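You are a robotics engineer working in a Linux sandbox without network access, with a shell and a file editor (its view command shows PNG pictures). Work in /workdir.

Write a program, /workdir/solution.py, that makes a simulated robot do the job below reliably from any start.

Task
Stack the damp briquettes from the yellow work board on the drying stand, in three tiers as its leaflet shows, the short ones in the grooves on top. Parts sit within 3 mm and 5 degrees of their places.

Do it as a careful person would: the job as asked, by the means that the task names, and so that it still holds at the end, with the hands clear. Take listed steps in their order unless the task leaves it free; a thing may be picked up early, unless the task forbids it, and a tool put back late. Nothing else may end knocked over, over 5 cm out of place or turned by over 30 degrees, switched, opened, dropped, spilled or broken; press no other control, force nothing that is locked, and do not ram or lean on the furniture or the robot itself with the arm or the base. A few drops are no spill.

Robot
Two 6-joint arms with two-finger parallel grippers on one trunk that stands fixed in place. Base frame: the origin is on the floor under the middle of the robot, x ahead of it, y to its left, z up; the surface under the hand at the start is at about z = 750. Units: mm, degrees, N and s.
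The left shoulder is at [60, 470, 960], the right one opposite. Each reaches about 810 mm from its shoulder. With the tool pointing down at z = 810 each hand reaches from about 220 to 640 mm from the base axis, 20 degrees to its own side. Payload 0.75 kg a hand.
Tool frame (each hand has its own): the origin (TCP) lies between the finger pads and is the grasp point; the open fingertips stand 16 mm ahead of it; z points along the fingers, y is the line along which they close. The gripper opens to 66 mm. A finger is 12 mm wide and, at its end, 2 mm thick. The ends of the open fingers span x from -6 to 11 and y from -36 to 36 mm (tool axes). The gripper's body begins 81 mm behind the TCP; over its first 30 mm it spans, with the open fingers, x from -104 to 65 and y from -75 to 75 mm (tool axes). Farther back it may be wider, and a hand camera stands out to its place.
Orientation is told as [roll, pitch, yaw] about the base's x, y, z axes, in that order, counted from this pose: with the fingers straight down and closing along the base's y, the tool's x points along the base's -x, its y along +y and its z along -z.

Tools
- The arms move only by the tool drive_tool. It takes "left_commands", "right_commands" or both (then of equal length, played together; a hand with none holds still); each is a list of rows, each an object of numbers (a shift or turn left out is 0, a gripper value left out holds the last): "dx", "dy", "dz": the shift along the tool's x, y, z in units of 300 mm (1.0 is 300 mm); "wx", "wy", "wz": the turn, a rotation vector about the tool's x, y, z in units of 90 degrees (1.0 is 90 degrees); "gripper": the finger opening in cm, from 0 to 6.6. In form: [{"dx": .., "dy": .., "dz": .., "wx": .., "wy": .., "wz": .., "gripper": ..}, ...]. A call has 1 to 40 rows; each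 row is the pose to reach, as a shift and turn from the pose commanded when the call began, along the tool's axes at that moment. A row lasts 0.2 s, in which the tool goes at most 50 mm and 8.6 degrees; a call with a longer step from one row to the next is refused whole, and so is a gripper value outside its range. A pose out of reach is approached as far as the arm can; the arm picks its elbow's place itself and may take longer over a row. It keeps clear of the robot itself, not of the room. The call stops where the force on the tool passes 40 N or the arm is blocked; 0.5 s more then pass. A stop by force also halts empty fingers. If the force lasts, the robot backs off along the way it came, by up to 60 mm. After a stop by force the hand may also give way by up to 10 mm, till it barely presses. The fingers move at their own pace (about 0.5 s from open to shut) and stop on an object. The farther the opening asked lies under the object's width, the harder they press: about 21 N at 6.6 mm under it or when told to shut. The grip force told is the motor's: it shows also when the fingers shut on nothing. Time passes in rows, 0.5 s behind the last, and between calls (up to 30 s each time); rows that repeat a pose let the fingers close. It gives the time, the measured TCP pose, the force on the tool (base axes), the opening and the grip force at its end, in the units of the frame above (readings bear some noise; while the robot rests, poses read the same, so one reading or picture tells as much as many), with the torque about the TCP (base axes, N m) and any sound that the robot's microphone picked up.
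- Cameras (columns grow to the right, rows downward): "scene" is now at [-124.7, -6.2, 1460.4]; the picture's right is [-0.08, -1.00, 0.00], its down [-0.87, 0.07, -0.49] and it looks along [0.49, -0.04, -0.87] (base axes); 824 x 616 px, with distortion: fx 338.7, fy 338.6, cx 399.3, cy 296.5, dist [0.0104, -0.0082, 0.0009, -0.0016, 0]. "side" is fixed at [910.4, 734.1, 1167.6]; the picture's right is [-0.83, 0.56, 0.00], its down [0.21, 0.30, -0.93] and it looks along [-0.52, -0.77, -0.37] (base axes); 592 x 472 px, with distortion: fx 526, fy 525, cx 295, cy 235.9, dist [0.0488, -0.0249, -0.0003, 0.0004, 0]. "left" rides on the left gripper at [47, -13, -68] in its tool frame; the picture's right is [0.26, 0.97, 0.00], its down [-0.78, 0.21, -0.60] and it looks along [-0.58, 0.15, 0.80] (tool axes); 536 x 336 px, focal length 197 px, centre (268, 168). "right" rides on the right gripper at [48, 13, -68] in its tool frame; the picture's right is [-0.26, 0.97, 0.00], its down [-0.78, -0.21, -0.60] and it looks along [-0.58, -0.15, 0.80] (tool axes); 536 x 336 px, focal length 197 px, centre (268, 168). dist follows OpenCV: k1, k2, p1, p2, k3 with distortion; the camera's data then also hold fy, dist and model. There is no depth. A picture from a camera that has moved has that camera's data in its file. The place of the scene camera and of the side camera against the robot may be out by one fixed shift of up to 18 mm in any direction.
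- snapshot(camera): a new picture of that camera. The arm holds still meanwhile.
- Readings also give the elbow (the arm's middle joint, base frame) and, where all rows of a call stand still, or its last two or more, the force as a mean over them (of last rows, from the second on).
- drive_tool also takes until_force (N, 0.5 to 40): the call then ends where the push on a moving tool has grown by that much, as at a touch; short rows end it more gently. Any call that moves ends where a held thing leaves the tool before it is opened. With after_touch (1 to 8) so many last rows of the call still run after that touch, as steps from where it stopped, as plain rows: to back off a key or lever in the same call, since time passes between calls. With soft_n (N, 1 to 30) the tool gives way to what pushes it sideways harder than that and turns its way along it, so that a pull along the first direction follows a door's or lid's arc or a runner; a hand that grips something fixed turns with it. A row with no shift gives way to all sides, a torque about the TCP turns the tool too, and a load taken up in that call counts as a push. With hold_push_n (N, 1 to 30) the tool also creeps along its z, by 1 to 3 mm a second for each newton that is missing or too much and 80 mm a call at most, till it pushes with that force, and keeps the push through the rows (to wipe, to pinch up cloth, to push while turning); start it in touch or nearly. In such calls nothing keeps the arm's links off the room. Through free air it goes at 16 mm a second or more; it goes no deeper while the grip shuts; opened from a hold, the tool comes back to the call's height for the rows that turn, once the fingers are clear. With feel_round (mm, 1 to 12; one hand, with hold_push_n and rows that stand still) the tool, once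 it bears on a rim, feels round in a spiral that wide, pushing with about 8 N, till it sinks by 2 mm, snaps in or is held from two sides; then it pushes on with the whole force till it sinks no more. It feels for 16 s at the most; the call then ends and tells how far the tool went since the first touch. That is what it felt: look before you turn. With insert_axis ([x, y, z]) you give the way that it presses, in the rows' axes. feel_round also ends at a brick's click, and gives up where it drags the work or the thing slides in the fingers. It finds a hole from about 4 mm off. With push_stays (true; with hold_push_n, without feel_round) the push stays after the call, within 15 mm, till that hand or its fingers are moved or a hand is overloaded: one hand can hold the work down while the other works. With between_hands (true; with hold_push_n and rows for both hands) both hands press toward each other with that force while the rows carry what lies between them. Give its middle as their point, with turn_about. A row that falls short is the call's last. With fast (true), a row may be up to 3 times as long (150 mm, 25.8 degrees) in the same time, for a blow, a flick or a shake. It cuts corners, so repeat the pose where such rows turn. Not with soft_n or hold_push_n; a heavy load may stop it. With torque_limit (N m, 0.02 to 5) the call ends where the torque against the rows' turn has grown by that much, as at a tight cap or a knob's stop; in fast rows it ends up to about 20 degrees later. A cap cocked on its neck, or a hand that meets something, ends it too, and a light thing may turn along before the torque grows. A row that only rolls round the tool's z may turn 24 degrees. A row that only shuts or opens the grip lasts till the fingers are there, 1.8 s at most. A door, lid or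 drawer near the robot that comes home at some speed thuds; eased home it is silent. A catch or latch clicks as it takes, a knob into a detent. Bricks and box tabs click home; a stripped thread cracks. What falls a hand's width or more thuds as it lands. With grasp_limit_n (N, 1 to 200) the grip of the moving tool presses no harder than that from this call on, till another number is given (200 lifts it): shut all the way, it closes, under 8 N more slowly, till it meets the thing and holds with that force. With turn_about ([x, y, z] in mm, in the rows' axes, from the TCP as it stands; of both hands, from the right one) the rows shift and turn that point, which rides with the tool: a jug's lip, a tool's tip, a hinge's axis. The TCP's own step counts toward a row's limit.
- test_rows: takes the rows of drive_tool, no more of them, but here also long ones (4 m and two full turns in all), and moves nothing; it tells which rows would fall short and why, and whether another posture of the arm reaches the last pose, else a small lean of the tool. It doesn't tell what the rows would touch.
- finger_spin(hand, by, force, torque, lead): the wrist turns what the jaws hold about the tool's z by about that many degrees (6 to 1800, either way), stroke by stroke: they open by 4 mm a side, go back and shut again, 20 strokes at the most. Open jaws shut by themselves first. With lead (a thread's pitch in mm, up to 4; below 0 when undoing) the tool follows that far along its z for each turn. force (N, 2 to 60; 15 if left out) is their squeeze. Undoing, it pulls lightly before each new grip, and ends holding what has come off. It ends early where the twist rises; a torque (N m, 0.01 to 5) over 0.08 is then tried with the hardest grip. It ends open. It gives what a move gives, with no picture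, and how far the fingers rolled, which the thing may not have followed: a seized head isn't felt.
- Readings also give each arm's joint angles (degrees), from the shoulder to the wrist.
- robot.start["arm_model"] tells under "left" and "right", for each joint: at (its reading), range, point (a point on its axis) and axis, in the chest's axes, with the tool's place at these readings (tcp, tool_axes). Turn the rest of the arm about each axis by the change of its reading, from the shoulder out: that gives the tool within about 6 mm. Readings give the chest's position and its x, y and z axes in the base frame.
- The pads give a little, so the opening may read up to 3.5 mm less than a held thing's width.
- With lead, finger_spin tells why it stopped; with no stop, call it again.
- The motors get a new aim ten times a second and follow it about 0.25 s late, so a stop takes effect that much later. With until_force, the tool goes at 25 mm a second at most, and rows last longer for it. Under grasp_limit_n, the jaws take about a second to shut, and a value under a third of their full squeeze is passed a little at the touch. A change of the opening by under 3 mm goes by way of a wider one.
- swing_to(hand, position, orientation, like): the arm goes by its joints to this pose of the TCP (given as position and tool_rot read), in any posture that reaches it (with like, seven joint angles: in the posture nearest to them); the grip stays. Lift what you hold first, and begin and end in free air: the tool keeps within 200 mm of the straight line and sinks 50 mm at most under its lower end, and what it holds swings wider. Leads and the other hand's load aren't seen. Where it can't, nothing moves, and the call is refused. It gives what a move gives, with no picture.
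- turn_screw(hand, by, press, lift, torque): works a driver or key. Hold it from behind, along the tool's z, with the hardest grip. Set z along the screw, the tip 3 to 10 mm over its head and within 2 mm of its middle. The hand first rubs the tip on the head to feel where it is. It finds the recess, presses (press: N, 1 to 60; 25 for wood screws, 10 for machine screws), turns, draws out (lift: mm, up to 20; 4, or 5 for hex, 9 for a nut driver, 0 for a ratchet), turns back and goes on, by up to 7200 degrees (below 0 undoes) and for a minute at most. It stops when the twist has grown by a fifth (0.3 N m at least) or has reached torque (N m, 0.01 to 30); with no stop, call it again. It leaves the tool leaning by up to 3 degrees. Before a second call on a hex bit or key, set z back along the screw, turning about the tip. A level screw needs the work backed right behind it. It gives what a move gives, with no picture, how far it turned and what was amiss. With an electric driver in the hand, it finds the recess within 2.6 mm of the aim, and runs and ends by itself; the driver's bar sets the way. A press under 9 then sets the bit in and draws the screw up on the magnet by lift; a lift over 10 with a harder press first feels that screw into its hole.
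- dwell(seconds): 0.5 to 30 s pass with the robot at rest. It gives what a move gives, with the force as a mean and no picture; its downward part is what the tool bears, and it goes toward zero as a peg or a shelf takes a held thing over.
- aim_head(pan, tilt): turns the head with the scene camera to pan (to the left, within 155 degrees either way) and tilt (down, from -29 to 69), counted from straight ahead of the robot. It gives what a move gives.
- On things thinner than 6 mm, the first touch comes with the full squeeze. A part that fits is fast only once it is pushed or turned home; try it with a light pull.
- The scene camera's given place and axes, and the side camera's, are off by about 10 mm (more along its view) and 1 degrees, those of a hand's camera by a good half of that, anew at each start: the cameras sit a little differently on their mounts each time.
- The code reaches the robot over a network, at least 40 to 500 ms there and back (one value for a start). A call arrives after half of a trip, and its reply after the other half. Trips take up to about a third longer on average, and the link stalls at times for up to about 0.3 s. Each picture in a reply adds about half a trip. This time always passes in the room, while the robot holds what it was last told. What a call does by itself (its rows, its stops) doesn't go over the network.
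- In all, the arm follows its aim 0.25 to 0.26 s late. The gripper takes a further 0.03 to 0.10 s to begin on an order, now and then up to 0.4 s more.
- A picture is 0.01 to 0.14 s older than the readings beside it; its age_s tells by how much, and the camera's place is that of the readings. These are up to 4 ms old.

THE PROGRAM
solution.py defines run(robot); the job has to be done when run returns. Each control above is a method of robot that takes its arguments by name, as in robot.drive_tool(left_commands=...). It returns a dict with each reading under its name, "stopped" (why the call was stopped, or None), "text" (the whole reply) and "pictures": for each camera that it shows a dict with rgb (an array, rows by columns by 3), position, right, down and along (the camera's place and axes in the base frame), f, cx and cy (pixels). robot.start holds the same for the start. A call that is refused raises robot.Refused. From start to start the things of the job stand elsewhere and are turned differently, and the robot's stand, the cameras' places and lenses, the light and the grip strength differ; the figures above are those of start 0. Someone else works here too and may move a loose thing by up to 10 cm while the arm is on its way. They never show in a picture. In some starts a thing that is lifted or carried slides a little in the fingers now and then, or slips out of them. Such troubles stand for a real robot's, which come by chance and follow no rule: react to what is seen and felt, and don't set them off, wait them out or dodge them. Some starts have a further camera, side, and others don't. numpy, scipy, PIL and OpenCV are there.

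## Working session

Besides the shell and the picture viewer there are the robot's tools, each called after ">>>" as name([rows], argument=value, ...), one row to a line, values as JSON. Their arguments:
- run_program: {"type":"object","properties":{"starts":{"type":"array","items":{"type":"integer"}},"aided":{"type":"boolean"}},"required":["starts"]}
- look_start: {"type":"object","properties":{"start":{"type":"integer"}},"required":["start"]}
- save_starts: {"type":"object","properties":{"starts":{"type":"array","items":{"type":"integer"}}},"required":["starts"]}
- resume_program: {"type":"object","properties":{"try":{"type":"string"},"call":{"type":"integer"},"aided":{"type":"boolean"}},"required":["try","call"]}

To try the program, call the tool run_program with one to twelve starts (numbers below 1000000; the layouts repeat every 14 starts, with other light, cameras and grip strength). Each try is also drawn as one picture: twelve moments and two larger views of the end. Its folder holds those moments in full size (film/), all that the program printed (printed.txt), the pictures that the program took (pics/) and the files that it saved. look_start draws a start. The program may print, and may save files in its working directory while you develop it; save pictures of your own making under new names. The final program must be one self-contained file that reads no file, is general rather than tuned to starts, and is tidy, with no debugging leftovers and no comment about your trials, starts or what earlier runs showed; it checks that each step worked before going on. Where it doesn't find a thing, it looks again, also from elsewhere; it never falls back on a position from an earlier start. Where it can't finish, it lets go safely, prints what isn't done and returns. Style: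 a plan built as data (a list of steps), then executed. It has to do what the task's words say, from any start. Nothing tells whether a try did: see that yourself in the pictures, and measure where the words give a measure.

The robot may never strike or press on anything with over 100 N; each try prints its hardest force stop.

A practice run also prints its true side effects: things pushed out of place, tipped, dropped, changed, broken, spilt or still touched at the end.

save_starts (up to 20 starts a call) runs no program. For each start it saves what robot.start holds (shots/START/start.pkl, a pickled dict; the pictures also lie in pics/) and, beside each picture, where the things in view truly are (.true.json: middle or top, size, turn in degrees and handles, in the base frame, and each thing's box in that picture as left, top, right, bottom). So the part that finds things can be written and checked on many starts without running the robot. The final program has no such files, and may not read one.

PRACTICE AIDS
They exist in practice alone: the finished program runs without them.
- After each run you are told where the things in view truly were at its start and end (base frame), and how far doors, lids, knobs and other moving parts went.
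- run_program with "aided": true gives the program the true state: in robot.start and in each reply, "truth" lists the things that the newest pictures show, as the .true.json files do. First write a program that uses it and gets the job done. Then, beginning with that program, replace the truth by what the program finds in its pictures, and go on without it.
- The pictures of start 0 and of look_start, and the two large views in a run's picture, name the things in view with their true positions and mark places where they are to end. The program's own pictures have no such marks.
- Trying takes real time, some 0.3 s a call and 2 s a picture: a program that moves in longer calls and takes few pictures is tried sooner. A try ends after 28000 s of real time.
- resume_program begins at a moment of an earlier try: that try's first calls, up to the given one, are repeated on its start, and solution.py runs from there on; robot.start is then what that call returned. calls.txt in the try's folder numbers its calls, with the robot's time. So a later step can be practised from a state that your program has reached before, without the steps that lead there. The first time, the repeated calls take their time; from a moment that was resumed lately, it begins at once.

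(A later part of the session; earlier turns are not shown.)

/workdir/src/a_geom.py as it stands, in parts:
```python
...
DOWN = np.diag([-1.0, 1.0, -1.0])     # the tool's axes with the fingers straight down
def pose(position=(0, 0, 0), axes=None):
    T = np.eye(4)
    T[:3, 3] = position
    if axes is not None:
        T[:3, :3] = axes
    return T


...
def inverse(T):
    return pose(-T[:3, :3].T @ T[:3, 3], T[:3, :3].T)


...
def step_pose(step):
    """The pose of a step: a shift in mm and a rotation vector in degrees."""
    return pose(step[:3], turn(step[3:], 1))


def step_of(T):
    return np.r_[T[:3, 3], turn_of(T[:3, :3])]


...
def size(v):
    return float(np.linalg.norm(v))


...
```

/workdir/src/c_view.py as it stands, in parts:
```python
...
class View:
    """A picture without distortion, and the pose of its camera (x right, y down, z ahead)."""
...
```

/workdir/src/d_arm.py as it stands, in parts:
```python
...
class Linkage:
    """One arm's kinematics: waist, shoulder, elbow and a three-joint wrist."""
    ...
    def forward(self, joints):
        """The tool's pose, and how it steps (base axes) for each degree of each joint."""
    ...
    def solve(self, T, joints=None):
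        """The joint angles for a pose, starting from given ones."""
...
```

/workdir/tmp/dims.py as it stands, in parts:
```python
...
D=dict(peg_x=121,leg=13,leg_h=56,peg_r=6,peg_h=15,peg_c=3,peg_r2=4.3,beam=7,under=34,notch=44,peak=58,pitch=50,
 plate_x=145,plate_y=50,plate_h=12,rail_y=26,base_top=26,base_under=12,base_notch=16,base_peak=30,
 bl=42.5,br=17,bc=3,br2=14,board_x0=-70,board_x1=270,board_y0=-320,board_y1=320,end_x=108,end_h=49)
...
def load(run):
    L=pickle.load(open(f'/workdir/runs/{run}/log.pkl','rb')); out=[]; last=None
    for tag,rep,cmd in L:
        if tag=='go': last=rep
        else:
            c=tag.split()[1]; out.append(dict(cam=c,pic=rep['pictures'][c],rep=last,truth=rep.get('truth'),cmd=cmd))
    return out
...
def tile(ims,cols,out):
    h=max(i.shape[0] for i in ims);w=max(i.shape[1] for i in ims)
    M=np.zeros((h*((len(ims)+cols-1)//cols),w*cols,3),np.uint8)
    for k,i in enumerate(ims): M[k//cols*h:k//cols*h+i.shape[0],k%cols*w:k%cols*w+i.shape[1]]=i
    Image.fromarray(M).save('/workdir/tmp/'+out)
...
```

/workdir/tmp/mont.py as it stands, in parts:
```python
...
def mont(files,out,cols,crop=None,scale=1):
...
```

```bash
cd /workdir && cat tmp/dims.py tmp/base.py tmp/mont.py tmp/kin.py tmp/fr.py tmp/calf.py; python -c "
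import pickle;print(pickle.load(open('tmp/D.pkl','rb')))"; cat solution.py
```

```text
import sys; sys.path.insert(0,'/workdir/src')
exec(open('/workdir/src/a_geom.py').read()); exec(open('/workdir/src/c_view.py').read())
import pickle
from PIL import Image
D=dict(peg_x=121,leg=13,leg_h=56,peg_r=6,peg_h=15,peg_c=3,peg_r2=4.3,beam=7,under=34,notch=44,peak=58,pitch=50,
 plate_x=145,plate_y=50,plate_h=12,rail_y=26,base_top=26,base_under=12,base_notch=16,base_peak=30,
 bl=42.5,br=17,bc=3,br2=14,board_x0=-70,board_x1=270,board_y0=-320,board_y1=320,end_x=108,end_h=49)
def rail_solids(D,y,z0,top,under,notch,peak):
    s=[]
    for e in(-1,1):
        x=e*D['peg_x']; l=D['leg']
        s.append(box((x-l,y-l,z0),(x+l,y+l,top),WOOD))
        s.append(lathe([(0,D['peg_r']),(D['peg_h']-D['peg_c'],D['peg_r']),(D['peg_h'],D['peg_r2'])],PEG,pose((x,y,top)),12))
    b=D['beam'];x=D['peg_x']-D['leg'];p=D['pitch']
    s.append(box((-x,y-b,under),(x,y+b,notch),WOOD))
    for k in(-1,0,1):
        s.append(Solid([[(k*p-p/2,v,notch),(k*p+p/2,v,notch),(k*p,v,peak)] for v in(y-b,y+b)],WOOD))
    for e in(-1,1):
        s.append(Solid([[(e*1.5*p,v,notch),(e*x,v,notch),(e*x,v,notch+D['end_h']-44),(e*2*p,v,peak)] for v in(y-b,y+b)],WOOD))
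    return s
def shapes(D):
    rail=Shape('rail',rail_solids(D,0,0,D['leg_h'],D['under'],D['notch'],D['peak']))
    st=[box((-D['plate_x'],-D['plate_y'],0),(D['plate_x'],D['plate_y'],D['plate_h']),BLUE)]
    for e in(-1,1): st+=rail_solids(D,e*D['rail_y'],D['plate_h'],D['base_top'],D['plate_h'],D['base_notch'],D['base_peak'])
    l=D['bl']
    long=Shape('long',[lathe([(-l,D['br2']),(-l+D['bc'],D['br']),(l-D['bc'],D['br']),(l,D['br2'])],COAL,pose(axes=turn(Y,90)),20)])
    board=Shape('board',[box((D['board_x0'],D['board_y0'],-9),(D['board_x1'],D['board_y1'],0),YELLOW,5)])
    table=Shape('table',[box((-100,-700,-40),(650,700,-9),ORANGE,1e3)])
    return dict(rail=rail,stand=Shape('stand',st),long=long,board=board,table=table)
def finger(side,F=None):
    F=F or FD
    return Shape('finger',[Solid([[(F['xn%d'%k],0,z),(F['xf%d'%k],0,z),(F['xfo%d'%k],side*F['yo%d'%k],z),(F['xno%d'%k],side*F['yo%d'%k],z)] for k,z in enumerate((F['z0'],-45))],FINGER)])
FD=dict(z0=16,xn0=3,xf0=-3,xfo0=-3,xno0=3,yo0=2,xn1=18,xf1=-18,xfo1=-18,xno1=18,yo1=25)
def tool_of(rep,h): return pose(rep[h+'_position'],Rotation.from_euler('xyz',rep[h+'_tool_rot'],degrees=True).as_matrix()@DOWN)
def load(run):
    L=pickle.load(open(f'/workdir/runs/{run}/log.pkl','rb')); out=[]; last=None
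    for tag,rep,cmd in L:
        if tag=='go': last=rep
        else:
            c=tag.split()[1]; out.append(dict(cam=c,pic=rep['pictures'][c],rep=last,truth=rep.get('truth'),cmd=cmd))
    return out
def truth_bodies(S,start):
    import json
    T={}
    for c in ['scene','left','right','side']:
        for t in json.load(open(f'/workdir/shots/{start}/pics/000_{c}.true.json'))['things']: T[(t['name'],tuple(t['centre']))]=t
    B=[]
    r0=min(k[1] for k in T if 'rail' in k[0]); sx,sy=r0[0]-108,r0[1]
    for (n,c),t in sorted(T.items()):
        if 'rail' in n:
            if t['foot_top_z'][1]-t['foot_top_z'][0]<40: continue
            B.append(Body(S['rail'],pose((c[0],c[1],t['foot_top_z'][0]),turn(Z,t['yaw']))))
        else: B.append(Body(S['long'],pose(np.array(c)+(0,0,.4),turn(Z,t['yaw']))))
    return [Body(S['stand'],pose((sx,sy,759),turn(Z,-90))),Body(S['board'],pose((sx,sy,759))),Body(S['table'],pose((sx,sy,759)))]+B
def draw(view,bodies,wanted,k=2,crop=None):
    im=cv2.resize(np.clip(view.rgb,0,255).astype(np.uint8),None,fx=k,fy=k,interpolation=cv2.INTER_CUBIC)
    e=visible_edges(view,bodies,wanted,pitch=3)
    for p,s in zip(e.pixel,e.sides):
        q=(p+.5)*k-.5
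        cv2.circle(im,(int(q[0]*8),int(q[1]*8)),8,(0,255,0) if s[0]!=s[1] else (255,0,255),-1,cv2.LINE_AA,3)
    if crop: im=im[crop[1]*k:crop[3]*k,crop[0]*k:crop[2]*k]
    return im
def tile(ims,cols,out):
    h=max(i.shape[0] for i in ims);w=max(i.shape[1] for i in ims)
    M=np.zeros((h*((len(ims)+cols-1)//cols),w*cols,3),np.uint8)
    for k,i in enumerate(ims): M[k//cols*h:k//cols*h+i.shape[0],k%cols*w:k%cols*w+i.shape[1]]=i
    Image.fromarray(M).save('/workdir/tmp/'+out)
def fingers(s,FS):
    T=tool_of(s['rep'],s['cam']); w=s['rep'][s['cam']+'_gripper_width']
    return [Body(FS[e],T@pose((0,e*w/2,0))) for e in(-1,1)]
def finger(side):
    def ring(z,xf,xn,yi,yo): return [(xn,side*yi,z),(xf,side*yi,z),(xf,side*yo,z),(xn,side*yo,z)]
    return Shape('finger',[Solid([ring(16,-1.1,8.7,-.1,1.4),ring(-14,-12.2,14.8,3,14.3)],FINGER,spacing=1.0),
       Solid([ring(-14,-12.2,14.8,3,14.3),ring(-66,-33,27,5,50)],FINGER,spacing=1e3)])
def rail_solids(D,y,z0,top,under,notch,peak):
    s=[]
    for e in(-1,1):
        x=e*D['peg_x']; l=D['leg']
        s.append(box((x-l,y-l,z0),(x+l,y+l,top),WOOD))
        s.append(lathe([(0,D['peg_r']),(D['peg_h']-D['peg_c'],D['peg_r']),(D['peg_h'],D['peg_r2'])],PEG,pose((x,y,top)),12))
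    b=D['beam'];x=D['peg_x']-D['leg'];p=D['pitch'];t=D['tooth']
    s.append(box((-x,y-b,under),(x,y+b,notch),WOOD))
    for k in(-1,0,1):
        s.append(Solid([[(k*p-t,v,notch),(k*p+t,v,notch),(k*p,v,peak)] for v in(y-b,y+b)],WOOD))
    for e in(-1,1):
        s.append(Solid([[(e*D['end0'],v,notch),(e*D['end_x'],v,notch),(e*D['end_x'],v,notch+D['end_h'])] for v in(y-b,y+b)],WOOD))
    return s
import numpy as np, pickle, time
from scipy.spatial.transform import Rotation as Rot
R0=np.diag([-1.,1.,-1.])
def rpy2R(r): return Rot.from_euler('xyz',r,degrees=True).as_matrix()@R0
def R2rpy(R): return Rot.from_matrix(R@R0.T).as_euler('xyz',degrees=True)
LOG=[]
class Dev:
    def __init__(s,robot):
        s.r=robot; s.last=robot.start
        s.cmd={h:(np.array(s.last[h+'_position'],float),rpy2R(s.last[h+'_tool_rot'])) for h in('left','right')}
    def meas(s,h): return np.array(s.last[h+'_position'],float),rpy2R(s.last[h+'_tool_rot'])
    def rec(s,tag,rep):
        s.last=rep
        LOG.append((tag,{k:v for k,v in rep.items()},{h:(s.cmd[h][0].copy(),s.cmd[h][1].copy()) for h in s.cmd}))
        return rep
    def go(s,h,p,R=None,g=None,step=40,hold=0,**kw):
        p0,Ra=s.cmd[h]; p=np.array(p,float)
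        if R is None: R=Ra
        R=np.array(R,float)
        if R.shape==(3,): R=rpy2R(R)
        d=Ra.T@(p-p0); w=Rot.from_matrix(Ra.T@R).as_rotvec(degrees=True)
        n=int(max(1,np.ceil(np.linalg.norm(d)/step),np.ceil(np.linalg.norm(w)/8)))
        rows=[]
        for i in list(range(1,n+1))+[n]*hold:
            t=i/n
            row=dict(zip(('dx','dy','dz','wx','wy','wz'),[float(v) for v in list(d*t/300)+list(w*t/90)]))
            if g is not None: row['gripper']=g/10
            rows.append(row)
        rep=s.r.drive_tool(**{h+'_commands':rows},**kw)
        s.cmd[h]=(p,R); s.rec('go',rep)
        m,Rm=s.meas(h)
        print(h,'cmd',p.round(1),R2rpy(R).round(1),'err',(m-p).round(1),Rot.from_matrix(Rm@R.T).as_rotvec(degrees=True).round(1),'F',rep[h+'_wrist_force'],'w',rep[h+'_gripper_width'],rep[h+'_finger_force'],'t',rep['clock'],rep['stopped'],list(rep['pictures']))
        return rep
    def snap(s,c,tag=''):
        rep=s.r.snapshot(camera=c)
        LOG.append(('snap '+c+' '+tag,dict(rep),dict(s.cmd))); return rep
    def save(s): pickle.dump(LOG,open('log.pkl','wb'))
    def fine(s,h,p,R,n=2,**kw):
        p=np.array(p,float); R=np.array(R,float)
        if R.shape==(3,): R=rpy2R(R)
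        s.go(h,p,R,**kw)
        for i in range(n):
            m,Rm=s.meas(h)
            s.go(h,s.cmd[h][0]+(p-m),R@Rm.T@s.cmd[h][1])
from PIL import Image
import sys
def mont(files,out,cols,crop=None,scale=1):
    ims=[Image.open(f).convert('RGB') for f in files]
    if crop: ims=[i.crop(crop) for i in ims]
    if scale!=1: ims=[i.resize((int(i.width*scale),int(i.height*scale)),Image.LANCZOS) for i in ims]
    w=max(i.width for i in ims);h=max(i.height for i in ims)
    rows=(len(ims)+cols-1)//cols
    M=Image.new('RGB',(w*cols,h*rows))
    for k,i in enumerate(ims): M.paste(i,((k%cols)*w,(k//cols)*h))
    M.save(out)
from dims import *
np.set_printoptions(linewidth=200,suppress=True,precision=1)
M=pickle.load(open('mounts.pkl','rb')); poses=pickle.load(open('poses.pkl','rb')); k=0; out={}
for j,st in enumerate((2,4,7,8,13)):
    for s in load(f'005_start{st}'):
        P=poses[k]; k+=1; v=View(s['pic'])
        if s['cam']=='scene':
            print(st,'scene',P[:3,3]-v.pose[:3,3],turn_of(P[:3,:3]@v.pose[:3,:3].T)); continue
        T=tool_of(s['rep'],s['cam']); mount=inverse(T)@v.pose@step_pose(M[2*j+(s['cam']=='right')])
        Tt=P@inverse(mount)
        out.setdefault((st,s['cam']),[]).append((T,Tt,s['rep'][s['cam']+'_joint angles'],P,v.pose,s['cmd'][s['cam']]))
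        if st in(2,4,13): print(st,s['cam'][0],T[:3,3].round(0),'dp',Tt[:3,3]-T[:3,3],'dr',turn_of(Tt[:3,:3]@T[:3,:3].T),'lag',T[:3,3]-s['cmd'][s['cam']][0])
pickle.dump(out,open('kin.pkl','wb'))
from dims import *
exec(open('/workdir/src/d_arm.py').read())
np.set_printoptions(linewidth=200,suppress=True,precision=2)
for run,st in (('003_start0',0),('005_start4',4),('005_start13',13)):
    d=pickle.load(open(f'../shots/{st}/start.pkl','rb')); L=pickle.load(open(f'../runs/{run}/log.pkl','rb'))
    for h in('left',) if st==0 else ('left','right'):
        K=Linkage(d,h); prev=K.home.copy(); pc=None
        for tag,rep,cmd in L:
            if tag!='go' or (pc is not None and np.allclose(pc,pose(*cmd[h]))): continue
            pc=pose(*cmd[h]); j=np.delete(rep[h+'_joint angles'],2)
            qm=K.solve(tool_of(rep,h),j); qc=K.solve(pc,j)
            if st!=13: print(st,h[0],'move',(qm-prev).round(0),'lag',qm-qc,'read-ik',np.abs(j-qm).max().round(2)); prev=qm
print(K.upper,K.fore,K.hand)
from dims import *
groups=[]
for st in (2,4,7,8,13):
    P=load(f'005_start{st}')
    for h in('left','right'): groups.append([s for s in P if s['cam']==h])
for st in range(14):
    if st in (2,4,7,8,13): continue
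    d=pickle.load(open(f'../shots/{st}/start.pkl','rb'))
    for h in('left','right'): groups.append([dict(cam=h,pic=d['pictures'][h],rep=d)])
def finger2(side,F):
    return Shape('finger',[Solid([[(F['xn%d'%k],side*F['yi%d'%k],z),(F['xf%d'%k],side*F['yi%d'%k],z),(F['xf%d'%k],side*F['yo%d'%k],z),(F['xn%d'%k],side*F['yo%d'%k],z)] for k,z in enumerate((16,-14))],FINGER,spacing=1.0)])
F=dict(xn0=7.5,xf0=-2.5,yo0=1.0,xn1=13.8,xf1=-8.5,yo1=14,yi0=0,yi1=0)
K=list(F); M=np.zeros((len(groups),6)); sl=np.array([5,5,5,.4,.4,.4])
FS={e:finger2(e,F) for e in(-1,1)}
for gi,G in enumerate(groups):
    for s in G: s['v']=View(s['pic']); s['p0']=s['v'].pose.copy()
    s=G[0]; B=fingers(s,FS); fit(s['v'],B,B,sl,spans=(45,14,6,4)); M[gi]=step_of(inverse(s['p0'])@s['v'].pose)
    print(M[gi].round(1),[round(b.support,2) for b in B],end=' | ' if gi%2==0 else '\n')
for it,span in enumerate((10,10,6,6,4,4,4,4)):
    FS={e:finger2(e,F) for e in(-1,1)}
    dF={k:{e:finger2(e,{**F,k:F[k]+1e-4}) for e in(-1,1)} for k in K}
    n=len(K)+6*len(groups); H=np.zeros((n,n)); g=np.zeros(n); res=[]; ims=[]
    for gi,G in enumerate(groups):
        for s in G:
            v=s['v']
            v.pose=s['p0']@step_pose(M[gi]); B=fingers(s,FS)
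            e=visible_edges(v,B,B)
            loc=np.array([B[b].shape.edges[r,:3] for b,r in zip(e.body,e.row)])
            e=Edges(*[a[loc[:,2]>-13.5] for a in e])
            st,ex=edge_evidence(v,e,span); off=np.arange(-span,span+1)
            pk=(st**2*np.exp(-off**2/(2*span**2))).argmax(1); i=np.arange(len(pk)); r=ex[i,pk]; w=st[i,pk]**2/(1+(r/(span/3))**2)**2
            J=np.zeros((len(r),n)); J[:,len(K)+6*gi:len(K)+6*gi+6]=-pixel_rates(v,e,v.pose)
            for j,k in enumerate(K):
                for b,side in enumerate((-1,1)):
                    m=e.body==b; P2=apply(B[b].pose,dF[k][side].edges[e.row[m],:3])
                    J[m,j]=((v.project(P2)-e.pixel[m])*e.across[m]).sum(1)/1e-4
            H+=J.T@(J*w[:,None])/3; g+=J.T@(w*r)/3; res+=list(r[st[i,pk]>.5])
            if it==7 and (gi in(0,4,5) and s is G[1] or gi in (2,) and s is G[2] or gi in (4,9) and s is G[0]): ims.append(draw(v,B,B,k=2,crop=(110,70,430,250)))
    pr=np.r_[np.full(len(K),.01),np.tile(sl**-2.,len(groups))]; g[len(K):]-=(M/sl**2).ravel()
    d=np.linalg.solve(H+np.diag(pr),g)
    for j,k in enumerate(K): F[k]+=d[j]
    M+=d[len(K):].reshape(-1,6)
    print(span,np.median(np.abs(res)).round(2),{k:round(float(F[k]),1) for k in K})
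print(M.mean(0).round(2),M.std(0).round(2),np.abs(M).max(0).round(1)); tile(ims,3,'m1.png')
pickle.dump(M,open('mounts.pkl','wb'))
{'peg_x': np.float64(121.04835400387942), 'leg': 13, 'leg_h': np.float64(56.289589208997185), 'peg_r': np.float64(5.314399753002134), 'peg_h': np.float64(14.880855024864752), 'peg_c': np.float64(3.284114327071619), 'peg_r2': np.float64(3.056327558628798), 'beam': np.float64(7.059383690280952), 'under': np.float64(45.08428842379142), 'notch': np.float64(55.981024198515016), 'peak': np.float64(69.8949733637757), 'pitch': np.float64(53.987995701464364), 'plate_x': np.float64(139.07091792178323), 'plate_y': np.float64(57.06961862518691), 'plate_h': np.float64(16.861578841243873), 'rail_y': np.float64(28.019912573549338), 'base_top': np.float64(28.059079556580553), 'base_under': np.float64(12.000000010770114), 'base_notch': np.float64(28.0333621684185), 'base_peak': np.float64(41.695017846635736), 'bl': np.float64(41.00634942657724), 'br': np.float64(18.039238695477955), 'bc': np.float64(4.949343952965636), 'br2': np.float64(14.971331775895008), 'board_x0': np.float64(-75.42613381728218), 'board_x1': np.float64(273.4097442525173), 'board_y0': np.float64(-329.0098341603896), 'board_y1': 330, 'end_x': np.float64(104.40251505102057), 'end_h': np.float64(10.863733980160886), 'sdx': np.float64(3.9992511785288563), 'sdy': np.float64(-0.07557127755645385), 'tooth': np.float64(18.75835080942661), 'end0': np.float64(88.98488159983165)}
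import numpy as np, pickle, time
from scipy.spatial.transform import Rotation as Rot
R0=np.diag([-1.,1.,-1.])
def rpy2R(r): return Rot.from_euler('xyz',r,degrees=True).as_matrix()@R0
def R2rpy(R): return Rot.from_matrix(R@R0.T).as_euler('xyz',degrees=True)
LOG=[]
class Dev:
    def __init__(s,robot):
        s.r=robot; s.last=robot.start
        s.cmd={h:(np.array(s.last[h+'_position'],float),rpy2R(s.last[h+'_tool_rot'])) for h in('left','right')}
    def meas(s,h): return np.array(s.last[h+'_position'],float),rpy2R(s.last[h+'_tool_rot'])
    def rec(s,tag,rep):
        s.last=rep
        LOG.append((tag,{k:v for k,v in rep.items()},{h:(s.cmd[h][0].copy(),s.cmd[h][1].copy()) for h in s.cmd}))
        return rep
    def go(s,h,p,R=None,g=None,step=40,hold=0,**kw):
        p0,Ra=s.cmd[h]; p=np.array(p,float)
        if R is None: R=Ra
        R=np.array(R,float)
        if R.shape==(3,): R=rpy2R(R)
        d=Ra.T@(p-p0); w=Rot.from_matrix(Ra.T@R).as_rotvec(degrees=True)
        n=int(max(1,np.ceil(np.linalg.norm(d)/step),np.ceil(np.linalg.norm(w)/8)))
        rows=[]
        for i in list(range(1,n+1))+[n]*hold:
            t=i/n
            row=dict(zip(('dx','dy','dz','wx','wy','wz'),[float(v) for v in list(d*t/300)+list(w*t/90)]))
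            if g is not None: row['gripper']=g/10
            rows.append(row)
        rep=s.r.drive_tool(**{h+'_commands':rows},**kw)
        s.cmd[h]=(p,R); s.rec('go',rep)
        m,Rm=s.meas(h)
        print(h,'cmd',p.round(1),R2rpy(R).round(1),'err',(m-p).round(1),Rot.from_matrix(Rm@R.T).as_rotvec(degrees=True).round(1),'F',rep[h+'_wrist_force'],'w',rep[h+'_gripper_width'],rep[h+'_finger_force'],'t',rep['clock'],rep['stopped'],list(rep['pictures']))
        return rep
    def snap(s,c,tag=''):
        rep=s.r.snapshot(camera=c)
        LOG.append(('snap '+c+' '+tag,dict(rep),dict(s.cmd))); return rep
    def save(s): pickle.dump(LOG,open('log.pkl','wb'))
    def fine(s,h,p,R,n=2,**kw):
        p=np.array(p,float); R=np.array(R,float)
        if R.shape==(3,): R=rpy2R(R)
        s.go(h,p,R,**kw)
        for i in range(n):
            m,Rm=s.meas(h)
            s.go(h,s.cmd[h][0]+(p-m),R@Rm.T@s.cmd[h][1])
def run(robot):
    d=Dev(robot)
    try:
        T=robot.start['truth']
        rails=[t['centre'] for t in T if 'rail' in t['name']]
        r0=min(rails); sx,sy=r0[0]-108,r0[1]
        print('stand',sx,sy)
        d.go('left',[260,620,1080],[0,0,0])
        d.go('right',d.cmd['right'][0]*[1,1,0]+[0,0,1100],[0,0,0])
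        d.go('right',[240,-620,1100],[0,0,0])
        robot.aim_head(pan=5,tilt=54); d.snap('scene','survey')
        def look(h,p,r,g=None):
            d.go(h,p,r,g=g,hold=1); d.snap(h)
        look('left',[sx-20,sy,960],[0,0,0],66)
        look('left',[sx-20,sy+40,880],[0,0,0],33)
        look('left',[sx-40,sy,880],[0,15,0],0)
        look('left',[sx,sy+120,880],[0,0,-90],66)
        look('left',[sx+130,sy+120,900],[0,0,-90],50)
        look('left',[sx+60,sy+220,860],[0,0,-90],66)
        d.go('left',[260,620,1080],[0,0,0])
        d.go('right',[250,-250,1100],[0,0,0])
        look('right',[sx-20,sy-100,960],[0,0,0],66)
        look('right',[sx-20,sy-100,880],[15,0,0],33)
        look('right',[sx-40,sy-60,880],[20,15,0],0)
        look('right',[sx,sy-140,880],[0,0,90],66)
        look('right',[sx+100,sy-160,900],[0,0,90],50)
        look('right',[sx+60,sy-220,860],[0,0,90],66)
    finally:
        d.save()
```

View /workdir/start0/pics/000_scene.png

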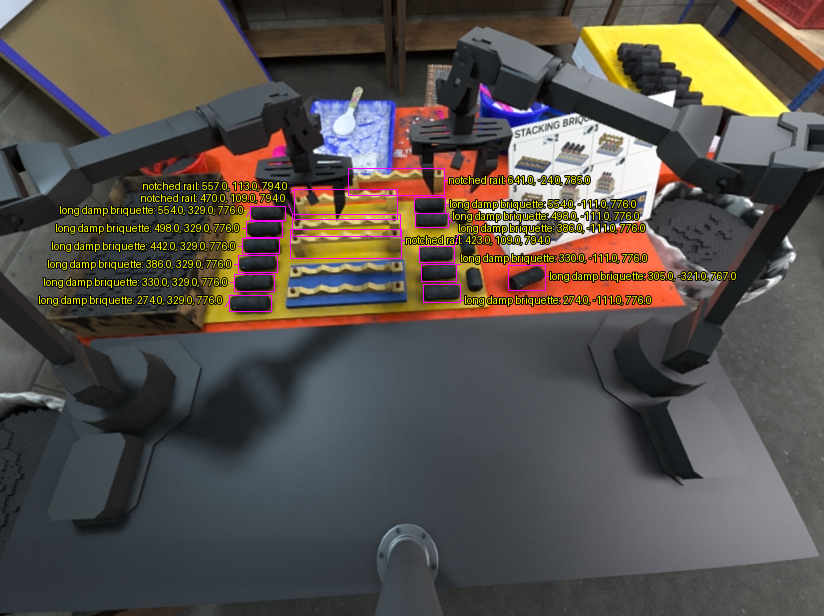

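```bash
cd /workdir/tmp && export OMP_NUM_THREADS=1 OPENBLAS_NUM_THREADS=1 && python -c "
from dims import *
ims=[]
for st in (2,4,7,8,13):
    s=load(f'005_start{st}')[0]; v=View(s['pic'])
    ims.append(cv2.resize(np.clip(v.rgb,0,255).astype(np.uint8)[150:400,200:680],None,fx=1.5,fy=1.5,interpolation=cv2.INTER_CUBIC))
tile(ims,2,'m1.png')
"; ls ../runs/003_start0/pics | head -40; python - <<'E'
import json
for st in range(14):
    T={}
    for c in ['scene','left','right','side']:
        for t in json.load(open(f'/workdir/shots/{st}/pics/000_{c}.true.json'))['things']: T[(t['name'],tuple(t['centre']))]=t
    r0=min(k[1] for k in T if 'rail' in k[0]); sx,sy=r0[0]-104,r0[1]
    print(st,'stand',sx,sy,'rails',[(int(c[0]),int(c[1]),int(c[2]),int(t['yaw'])) for (n,c),t in sorted(T.items()) if 'rail' in n])
    print('   odd',[(int(c[0]),int(c[1]),int(c[2]),int(t['yaw'])) for (n,c),t in sorted(T.items()) if 'rail' not in n and not (abs(abs(c[1]-sy)-220)<1 and abs((c[0]-sx+45+1)%56)<2)], len(T))
E
```

```text
000_left.json
000_left.png
000_right.json
000_right.png
000_scene.json
000_scene.png
000_side.json
000_side.png
005_scene.json
005_scene.png
007_right.json
007_right.png
009_right.json
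009_right.png
012_right.json
012_right.png
016_left.json
016_left.png
018_left.json
018_left.png
020_left.json
020_left.png
023_left.json
023_left.png
025_left.json
025_left.png
028_left.json
028_left.png
030_left.json
030_left.png
032_left.json
032_left.png
035_left.json
035_left.png
036_side.json
036_side.png
037_scene.json
037_scene.png
0 stand 319.0 109.0 rails [(423, 109, 794, -90), (470, 109, 794, -90), (557, 113, 794, -88), (641, -24, 785, -91)]
   odd [(305, -321, 767, -68)] 16
1 stand 369.0 109.0 rails [(473, 109, 794, -90), (520, 109, 794, -90), (567, 109, 794, -90), (614, 109, 794, -90)]
   odd [(712, -149, 767, 172)] 16
2 stand 319.0 59.0 rails [(423, 59, 794, -90), (470, 59, 794, -90), (517, 59, 794, -90), (564, 59, 794, -90)]
   odd [(486, 346, 776, 86), (522, -128, 776, 56), (652, -209, 767, 5)] 16
3 stand 319.0 159.0 rails [(423, 159, 794, -90), (470, 159, 794, -90), (517, 159, 794, -90), (580, 175, 794, 93)]
   odd [(252, 430, 776, -81), (424, 438, 776, -89), (665, -75, 767, -31)] 16
4 stand 419.0 59.0 rails [(523, 59, 794, -90), (570, 59, 794, -90), (617, 59, 794, -90), (664, 59, 794, -90)]
   odd [(346, 293, 776, 79), (558, -148, 776, -152), (739, -181, 767, -60)] 16
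5 stand 319.0 59.0 rails [(423, 59, 794, -90), (470, 59, 794, -90), (517, 59, 794, -90), (564, 59, 794, -90)]
   odd [(264, -147, 776, -20), (279, -236, 776, 3), (521, -158, 776, 148), (680, -165, 767, -127)] 16
6 stand 319.0 59.0 rails [(423, 59, 794, -90), (470, 59, 794, -90), (532, 47, 794, 84), (627, -89, 785, 90)]
   odd [(253, -218, 776, -76), (546, 339, 776, 112)] 16
7 stand 319.0 109.0 rails [(423, 109, 794, -90), (470, 109, 794, -90), (517, 109, 794, -90), (564, 109, 794, -90)]
   odd [(513, 341, 776, 103), (610, 213, 767, 92), (622, -166, 772, 6), (629, -65, 767, -79)] 16
8 stand 319.0 59.0 rails [(423, 59, 794, -90), (470, 59, 794, -90), (517, 59, 794, -90), (611, 0, 785, -88)]
   odd [(265, -359, 767, 75), (310, -126, 776, -92), (407, -147, 776, 59), (428, 335, 776, -100), (511, 276, 776, 136), (579, 191, 776, 165)] 16
9 stand 319.0 9.0 rails [(423, 9, 794, -90), (470, 9, 794, -90), (517, 9, 794, -90), (564, 9, 794, -90)]
   odd [(245, 261, 776, 86), (561, 238, 776, 76), (615, -14, 767, -80), (658, -224, 767, -2)] 16
10 stand 319.0 109.0 rails [(423, 109, 794, -90), (470, 109, 794, -90), (517, 109, 794, -90), (564, 109, 794, -90)]
   odd [(280, -314, 767, -40), (292, -112, 776, -162), (485, 329, 776, -87), (552, 349, 776, 62), (670, -163, 767, 65)] 16
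11 stand 319.0 159.0 rails [(423, 159, 794, -90), (470, 159, 794, -90), (517, 159, 794, -90), (564, 159, 794, -90)]
   odd [(262, 420, 776, -94), (556, 424, 776, -114), (679, -72, 767, 166)] 16
12 stand 369.0 59.0 rails [(473, 59, 794, -90), (520, 59, 794, -90), (567, 59, 794, -90), (599, 19, 794, -89)]
   odd [(692, -159, 767, -117)] 16
13 stand 319.0 59.0 rails [(423, 59, 794, -90), (470, 59, 794, -90), (517, 59, 794, -90), (637, 77, 763, -95)]
   odd [(621, -174, 772, -151)] 16
```

View /workdir/tmp/m1.png

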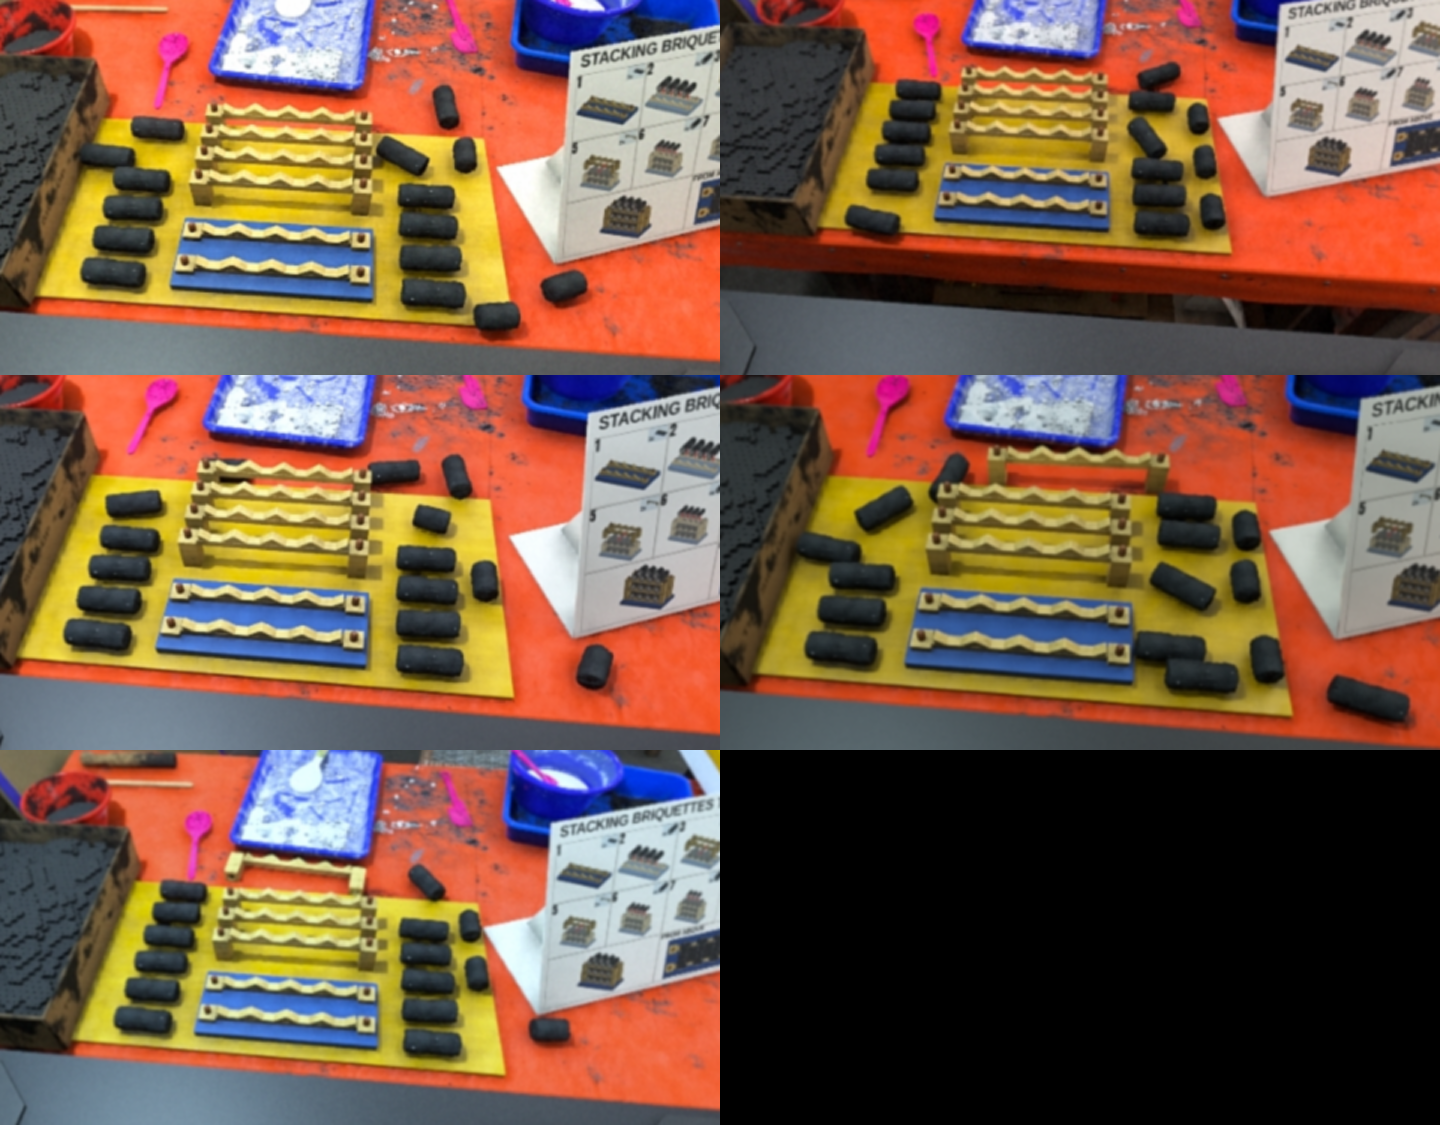

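```bash
cd /workdir/tmp && python -c "
from mont import *
mont(['../runs/003_start0/pics/%s.png'%n for n in ('007_right','009_right','012_right')],'m1.png',2,scale=1.5)"
```

```text
(no output)
```

View /workdir/tmp/m1.png

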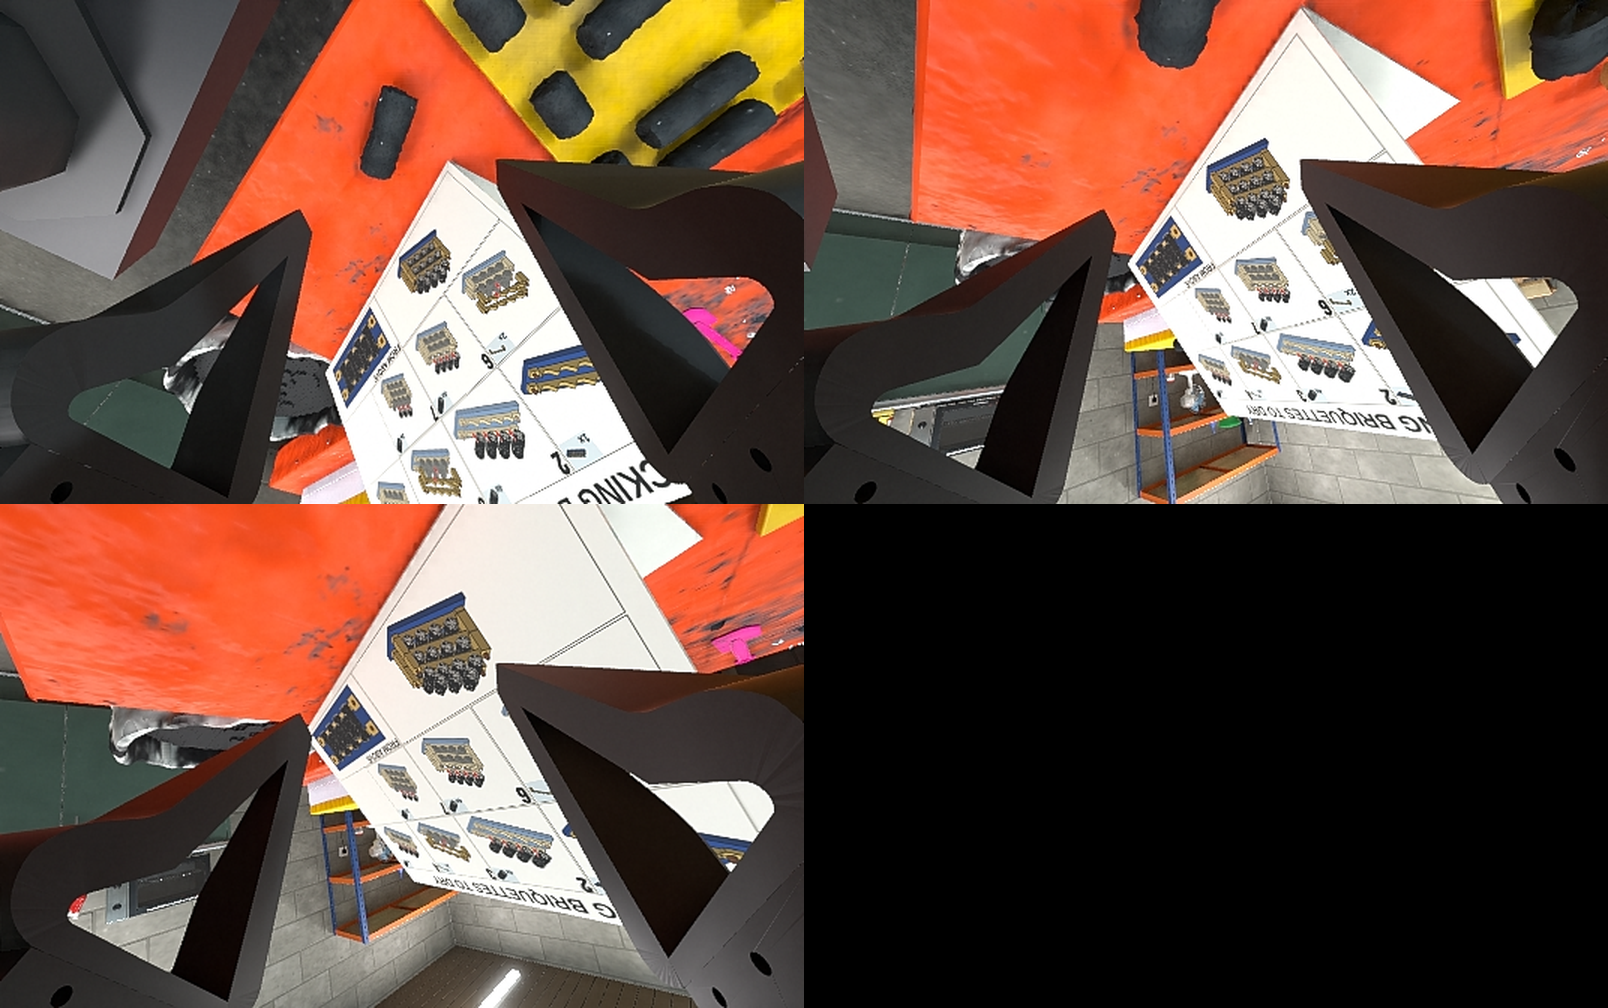

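```bash
cd /workdir && df -h . | tail -1 && python - <<'E'
import pickle
d=pickle.load(open('shots/0/start.pkl','rb'))
for h in ('left','right'):
    m=d['arm_model'][h]
    for k,v in m.items(): print(h,k,v)
print([k for k in d])
L=pickle.load(open('runs/004_start0/log.pkl','rb'))
print(L[3][1]['text'])
E
cat > tmp/exp1.py <<'E'

import pickle
def read(rep,h): return pose(rep[h+'_position'],Rotation.from_euler('xyz',rep[h+'_tool_rot'],degrees=True).as_matrix()@DOWN)
def run(robot):
    LOG=[]; st=robot.start
    try:
        cmd={h:read(st,h) for h in('left','right')}; K={h:Linkage(st,h) for h in cmd}
        def send(h,poses,tag):
            rows=[dict(zip(('dx','dy','dz','wx','wy','wz'),map(float,step_of(inverse(cmd[h])@T)/(300,300,300,90,90,90)))) for T in poses]
            rep=robot.drive_tool(**{h+'_commands':rows}); cmd[h]=poses[-1]
            LOG.append((tag,h,cmd[h],rep)); return rep
        def line(h,T,tag):
            s=step_of(inverse(cmd[h])@T); n=int(max(size(s[:3])/40,size(s[3:])/8))+1
            return send(h,[cmd[h]@step_pose(s*(i+1)/n) for i in range(n)],tag)
        for h,p in(('left',(260,620,1080)),('right',(240,-620,1100))):
            line(h,pose((*cmd[h][:2,3],p[2]),DOWN),'up'); line(h,pose(p,DOWN),'park')
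            rep=robot.swing_to(hand=h,position=list(p),orientation=[0,0,0]); cmd[h]=pose(p,DOWN); LOG.append(('swing',h,cmd[h],rep))
        robot.aim_head(pan=5,tilt=54); LOG.append(('survey',None,None,robot.snapshot(camera='scene')))
        h='left'
        for p in ((300,250,960),(340,60,960)):
            line(h,pose(p,DOWN),'go'); q0=K[h].solve(cmd[h])
            for sign in (1,-1):
                d=np.array([1,1,-1,1,1,1])*sign
                send(h,[K[h].forward(q0-d*3)[0]]*2,'pre')
                send(h,[K[h].forward(q0)[0]],'step%+d'%sign)
                for t in (.5,1,4): LOG.append(('dwell%g'%t,h,cmd[h],robot.dwell(seconds=t)))
                for a in (.2,.4,0,-.4,-.8): send(h,[K[h].forward(q0+d*a)[0]],'a%+.1f'%(a*sign))
    finally:
        pickle.dump((st['arm_model'],LOG),open('log.pkl','wb'))
E
cat src/a_geom.py src/d_arm.py tmp/exp1.py > solution.py
```

```text
/dev/vda        252G  1.6G   80G   2% /
left at [51.7, 15.45, 0.01, 81.57, 0.02, 83.86, 51.43]
left range [[-175.0, 175.0], [-104.0, 70.0], [0.0, 0.0], [2.0, 178.0], [-175.0, 175.0], [-105.0, 126.0], [-175.0, 175.0]]
left point [[60.0, 470.0, -48.0], [60.0, 470.0, 0.0], [60.0, 470.0, 0.0], [145.1, 362.2, 273.3], [268.1, 206.4, 248.8], [329.6, 128.5, 236.6], [328.6, 129.8, 131.9]]
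left axis [[0.0, 0.0, -1.0], [0.7848, 0.6198, 0.0], [0.0, 0.0, 0.0], [0.7848, 0.6198, 0.0], [-0.6151, 0.7789, 0.1223], [0.7848, 0.6198, -0.0004], [0.0099, -0.0119, 0.9999]]
left slides [False, False, False, False, False, False, False]
left tcp [327.7, 130.9, 36.9]
left tool_axes [[-1.0, 0.0039, 0.0092], [0.004, 0.9999, 0.0118], [-0.0091, 0.0119, -0.9999]]
right at [52.43, 18.7, 0.0, 67.76, 0.0, 94.56, 52.12]
right range [[-175.0, 175.0], [-104.0, 70.0], [0.0, 0.0], [2.0, 178.0], [-175.0, 175.0], [-105.0, 126.0], [-175.0, 175.0]]
right point [[60.0, -470.0, -48.0], [60.0, -470.0, 0.0], [60.0, -470.0, 0.0], [153.0, -349.1, 265.1], [274.8, -190.8, 277.4], [335.6, -111.7, 283.6], [334.5, -113.2, 178.9]]
right axis [[0.0, 0.0, 1.0], [-0.7926, 0.6097, 0.0], [0.0, 0.0, 0.0], [-0.7926, 0.6097, 0.0], [0.6086, 0.7911, 0.0617], [-0.7926, 0.6097, 0.0], [-0.0109, -0.0141, -0.9998]]
right slides [False, False, False, False, False, False, False]
right tcp [333.5, -114.5, 83.9]
right tool_axes [[-0.9999, -0.0045, 0.0101], [-0.0046, 0.9999, -0.0141], [-0.0101, -0.0141, -0.9999]]
['stopped', 'text', 'clock', 'left_position', 'left_tool_rot', 'left_wrist_force', 'left_wrist_torque', 'left_gripper_width', 'left_finger_force', 'left_joint angles', 'left_elbow', 'right_position', 'right_tool_rot', 'right_wrist_force', 'right_wrist_torque', 'right_gripper_width', 'right_finger_force', 'right_joint angles', 'right_elbow', 'chest position', 'chest axes', 'head pan, tilt', 'pictures', 'arm_model']
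taken
```

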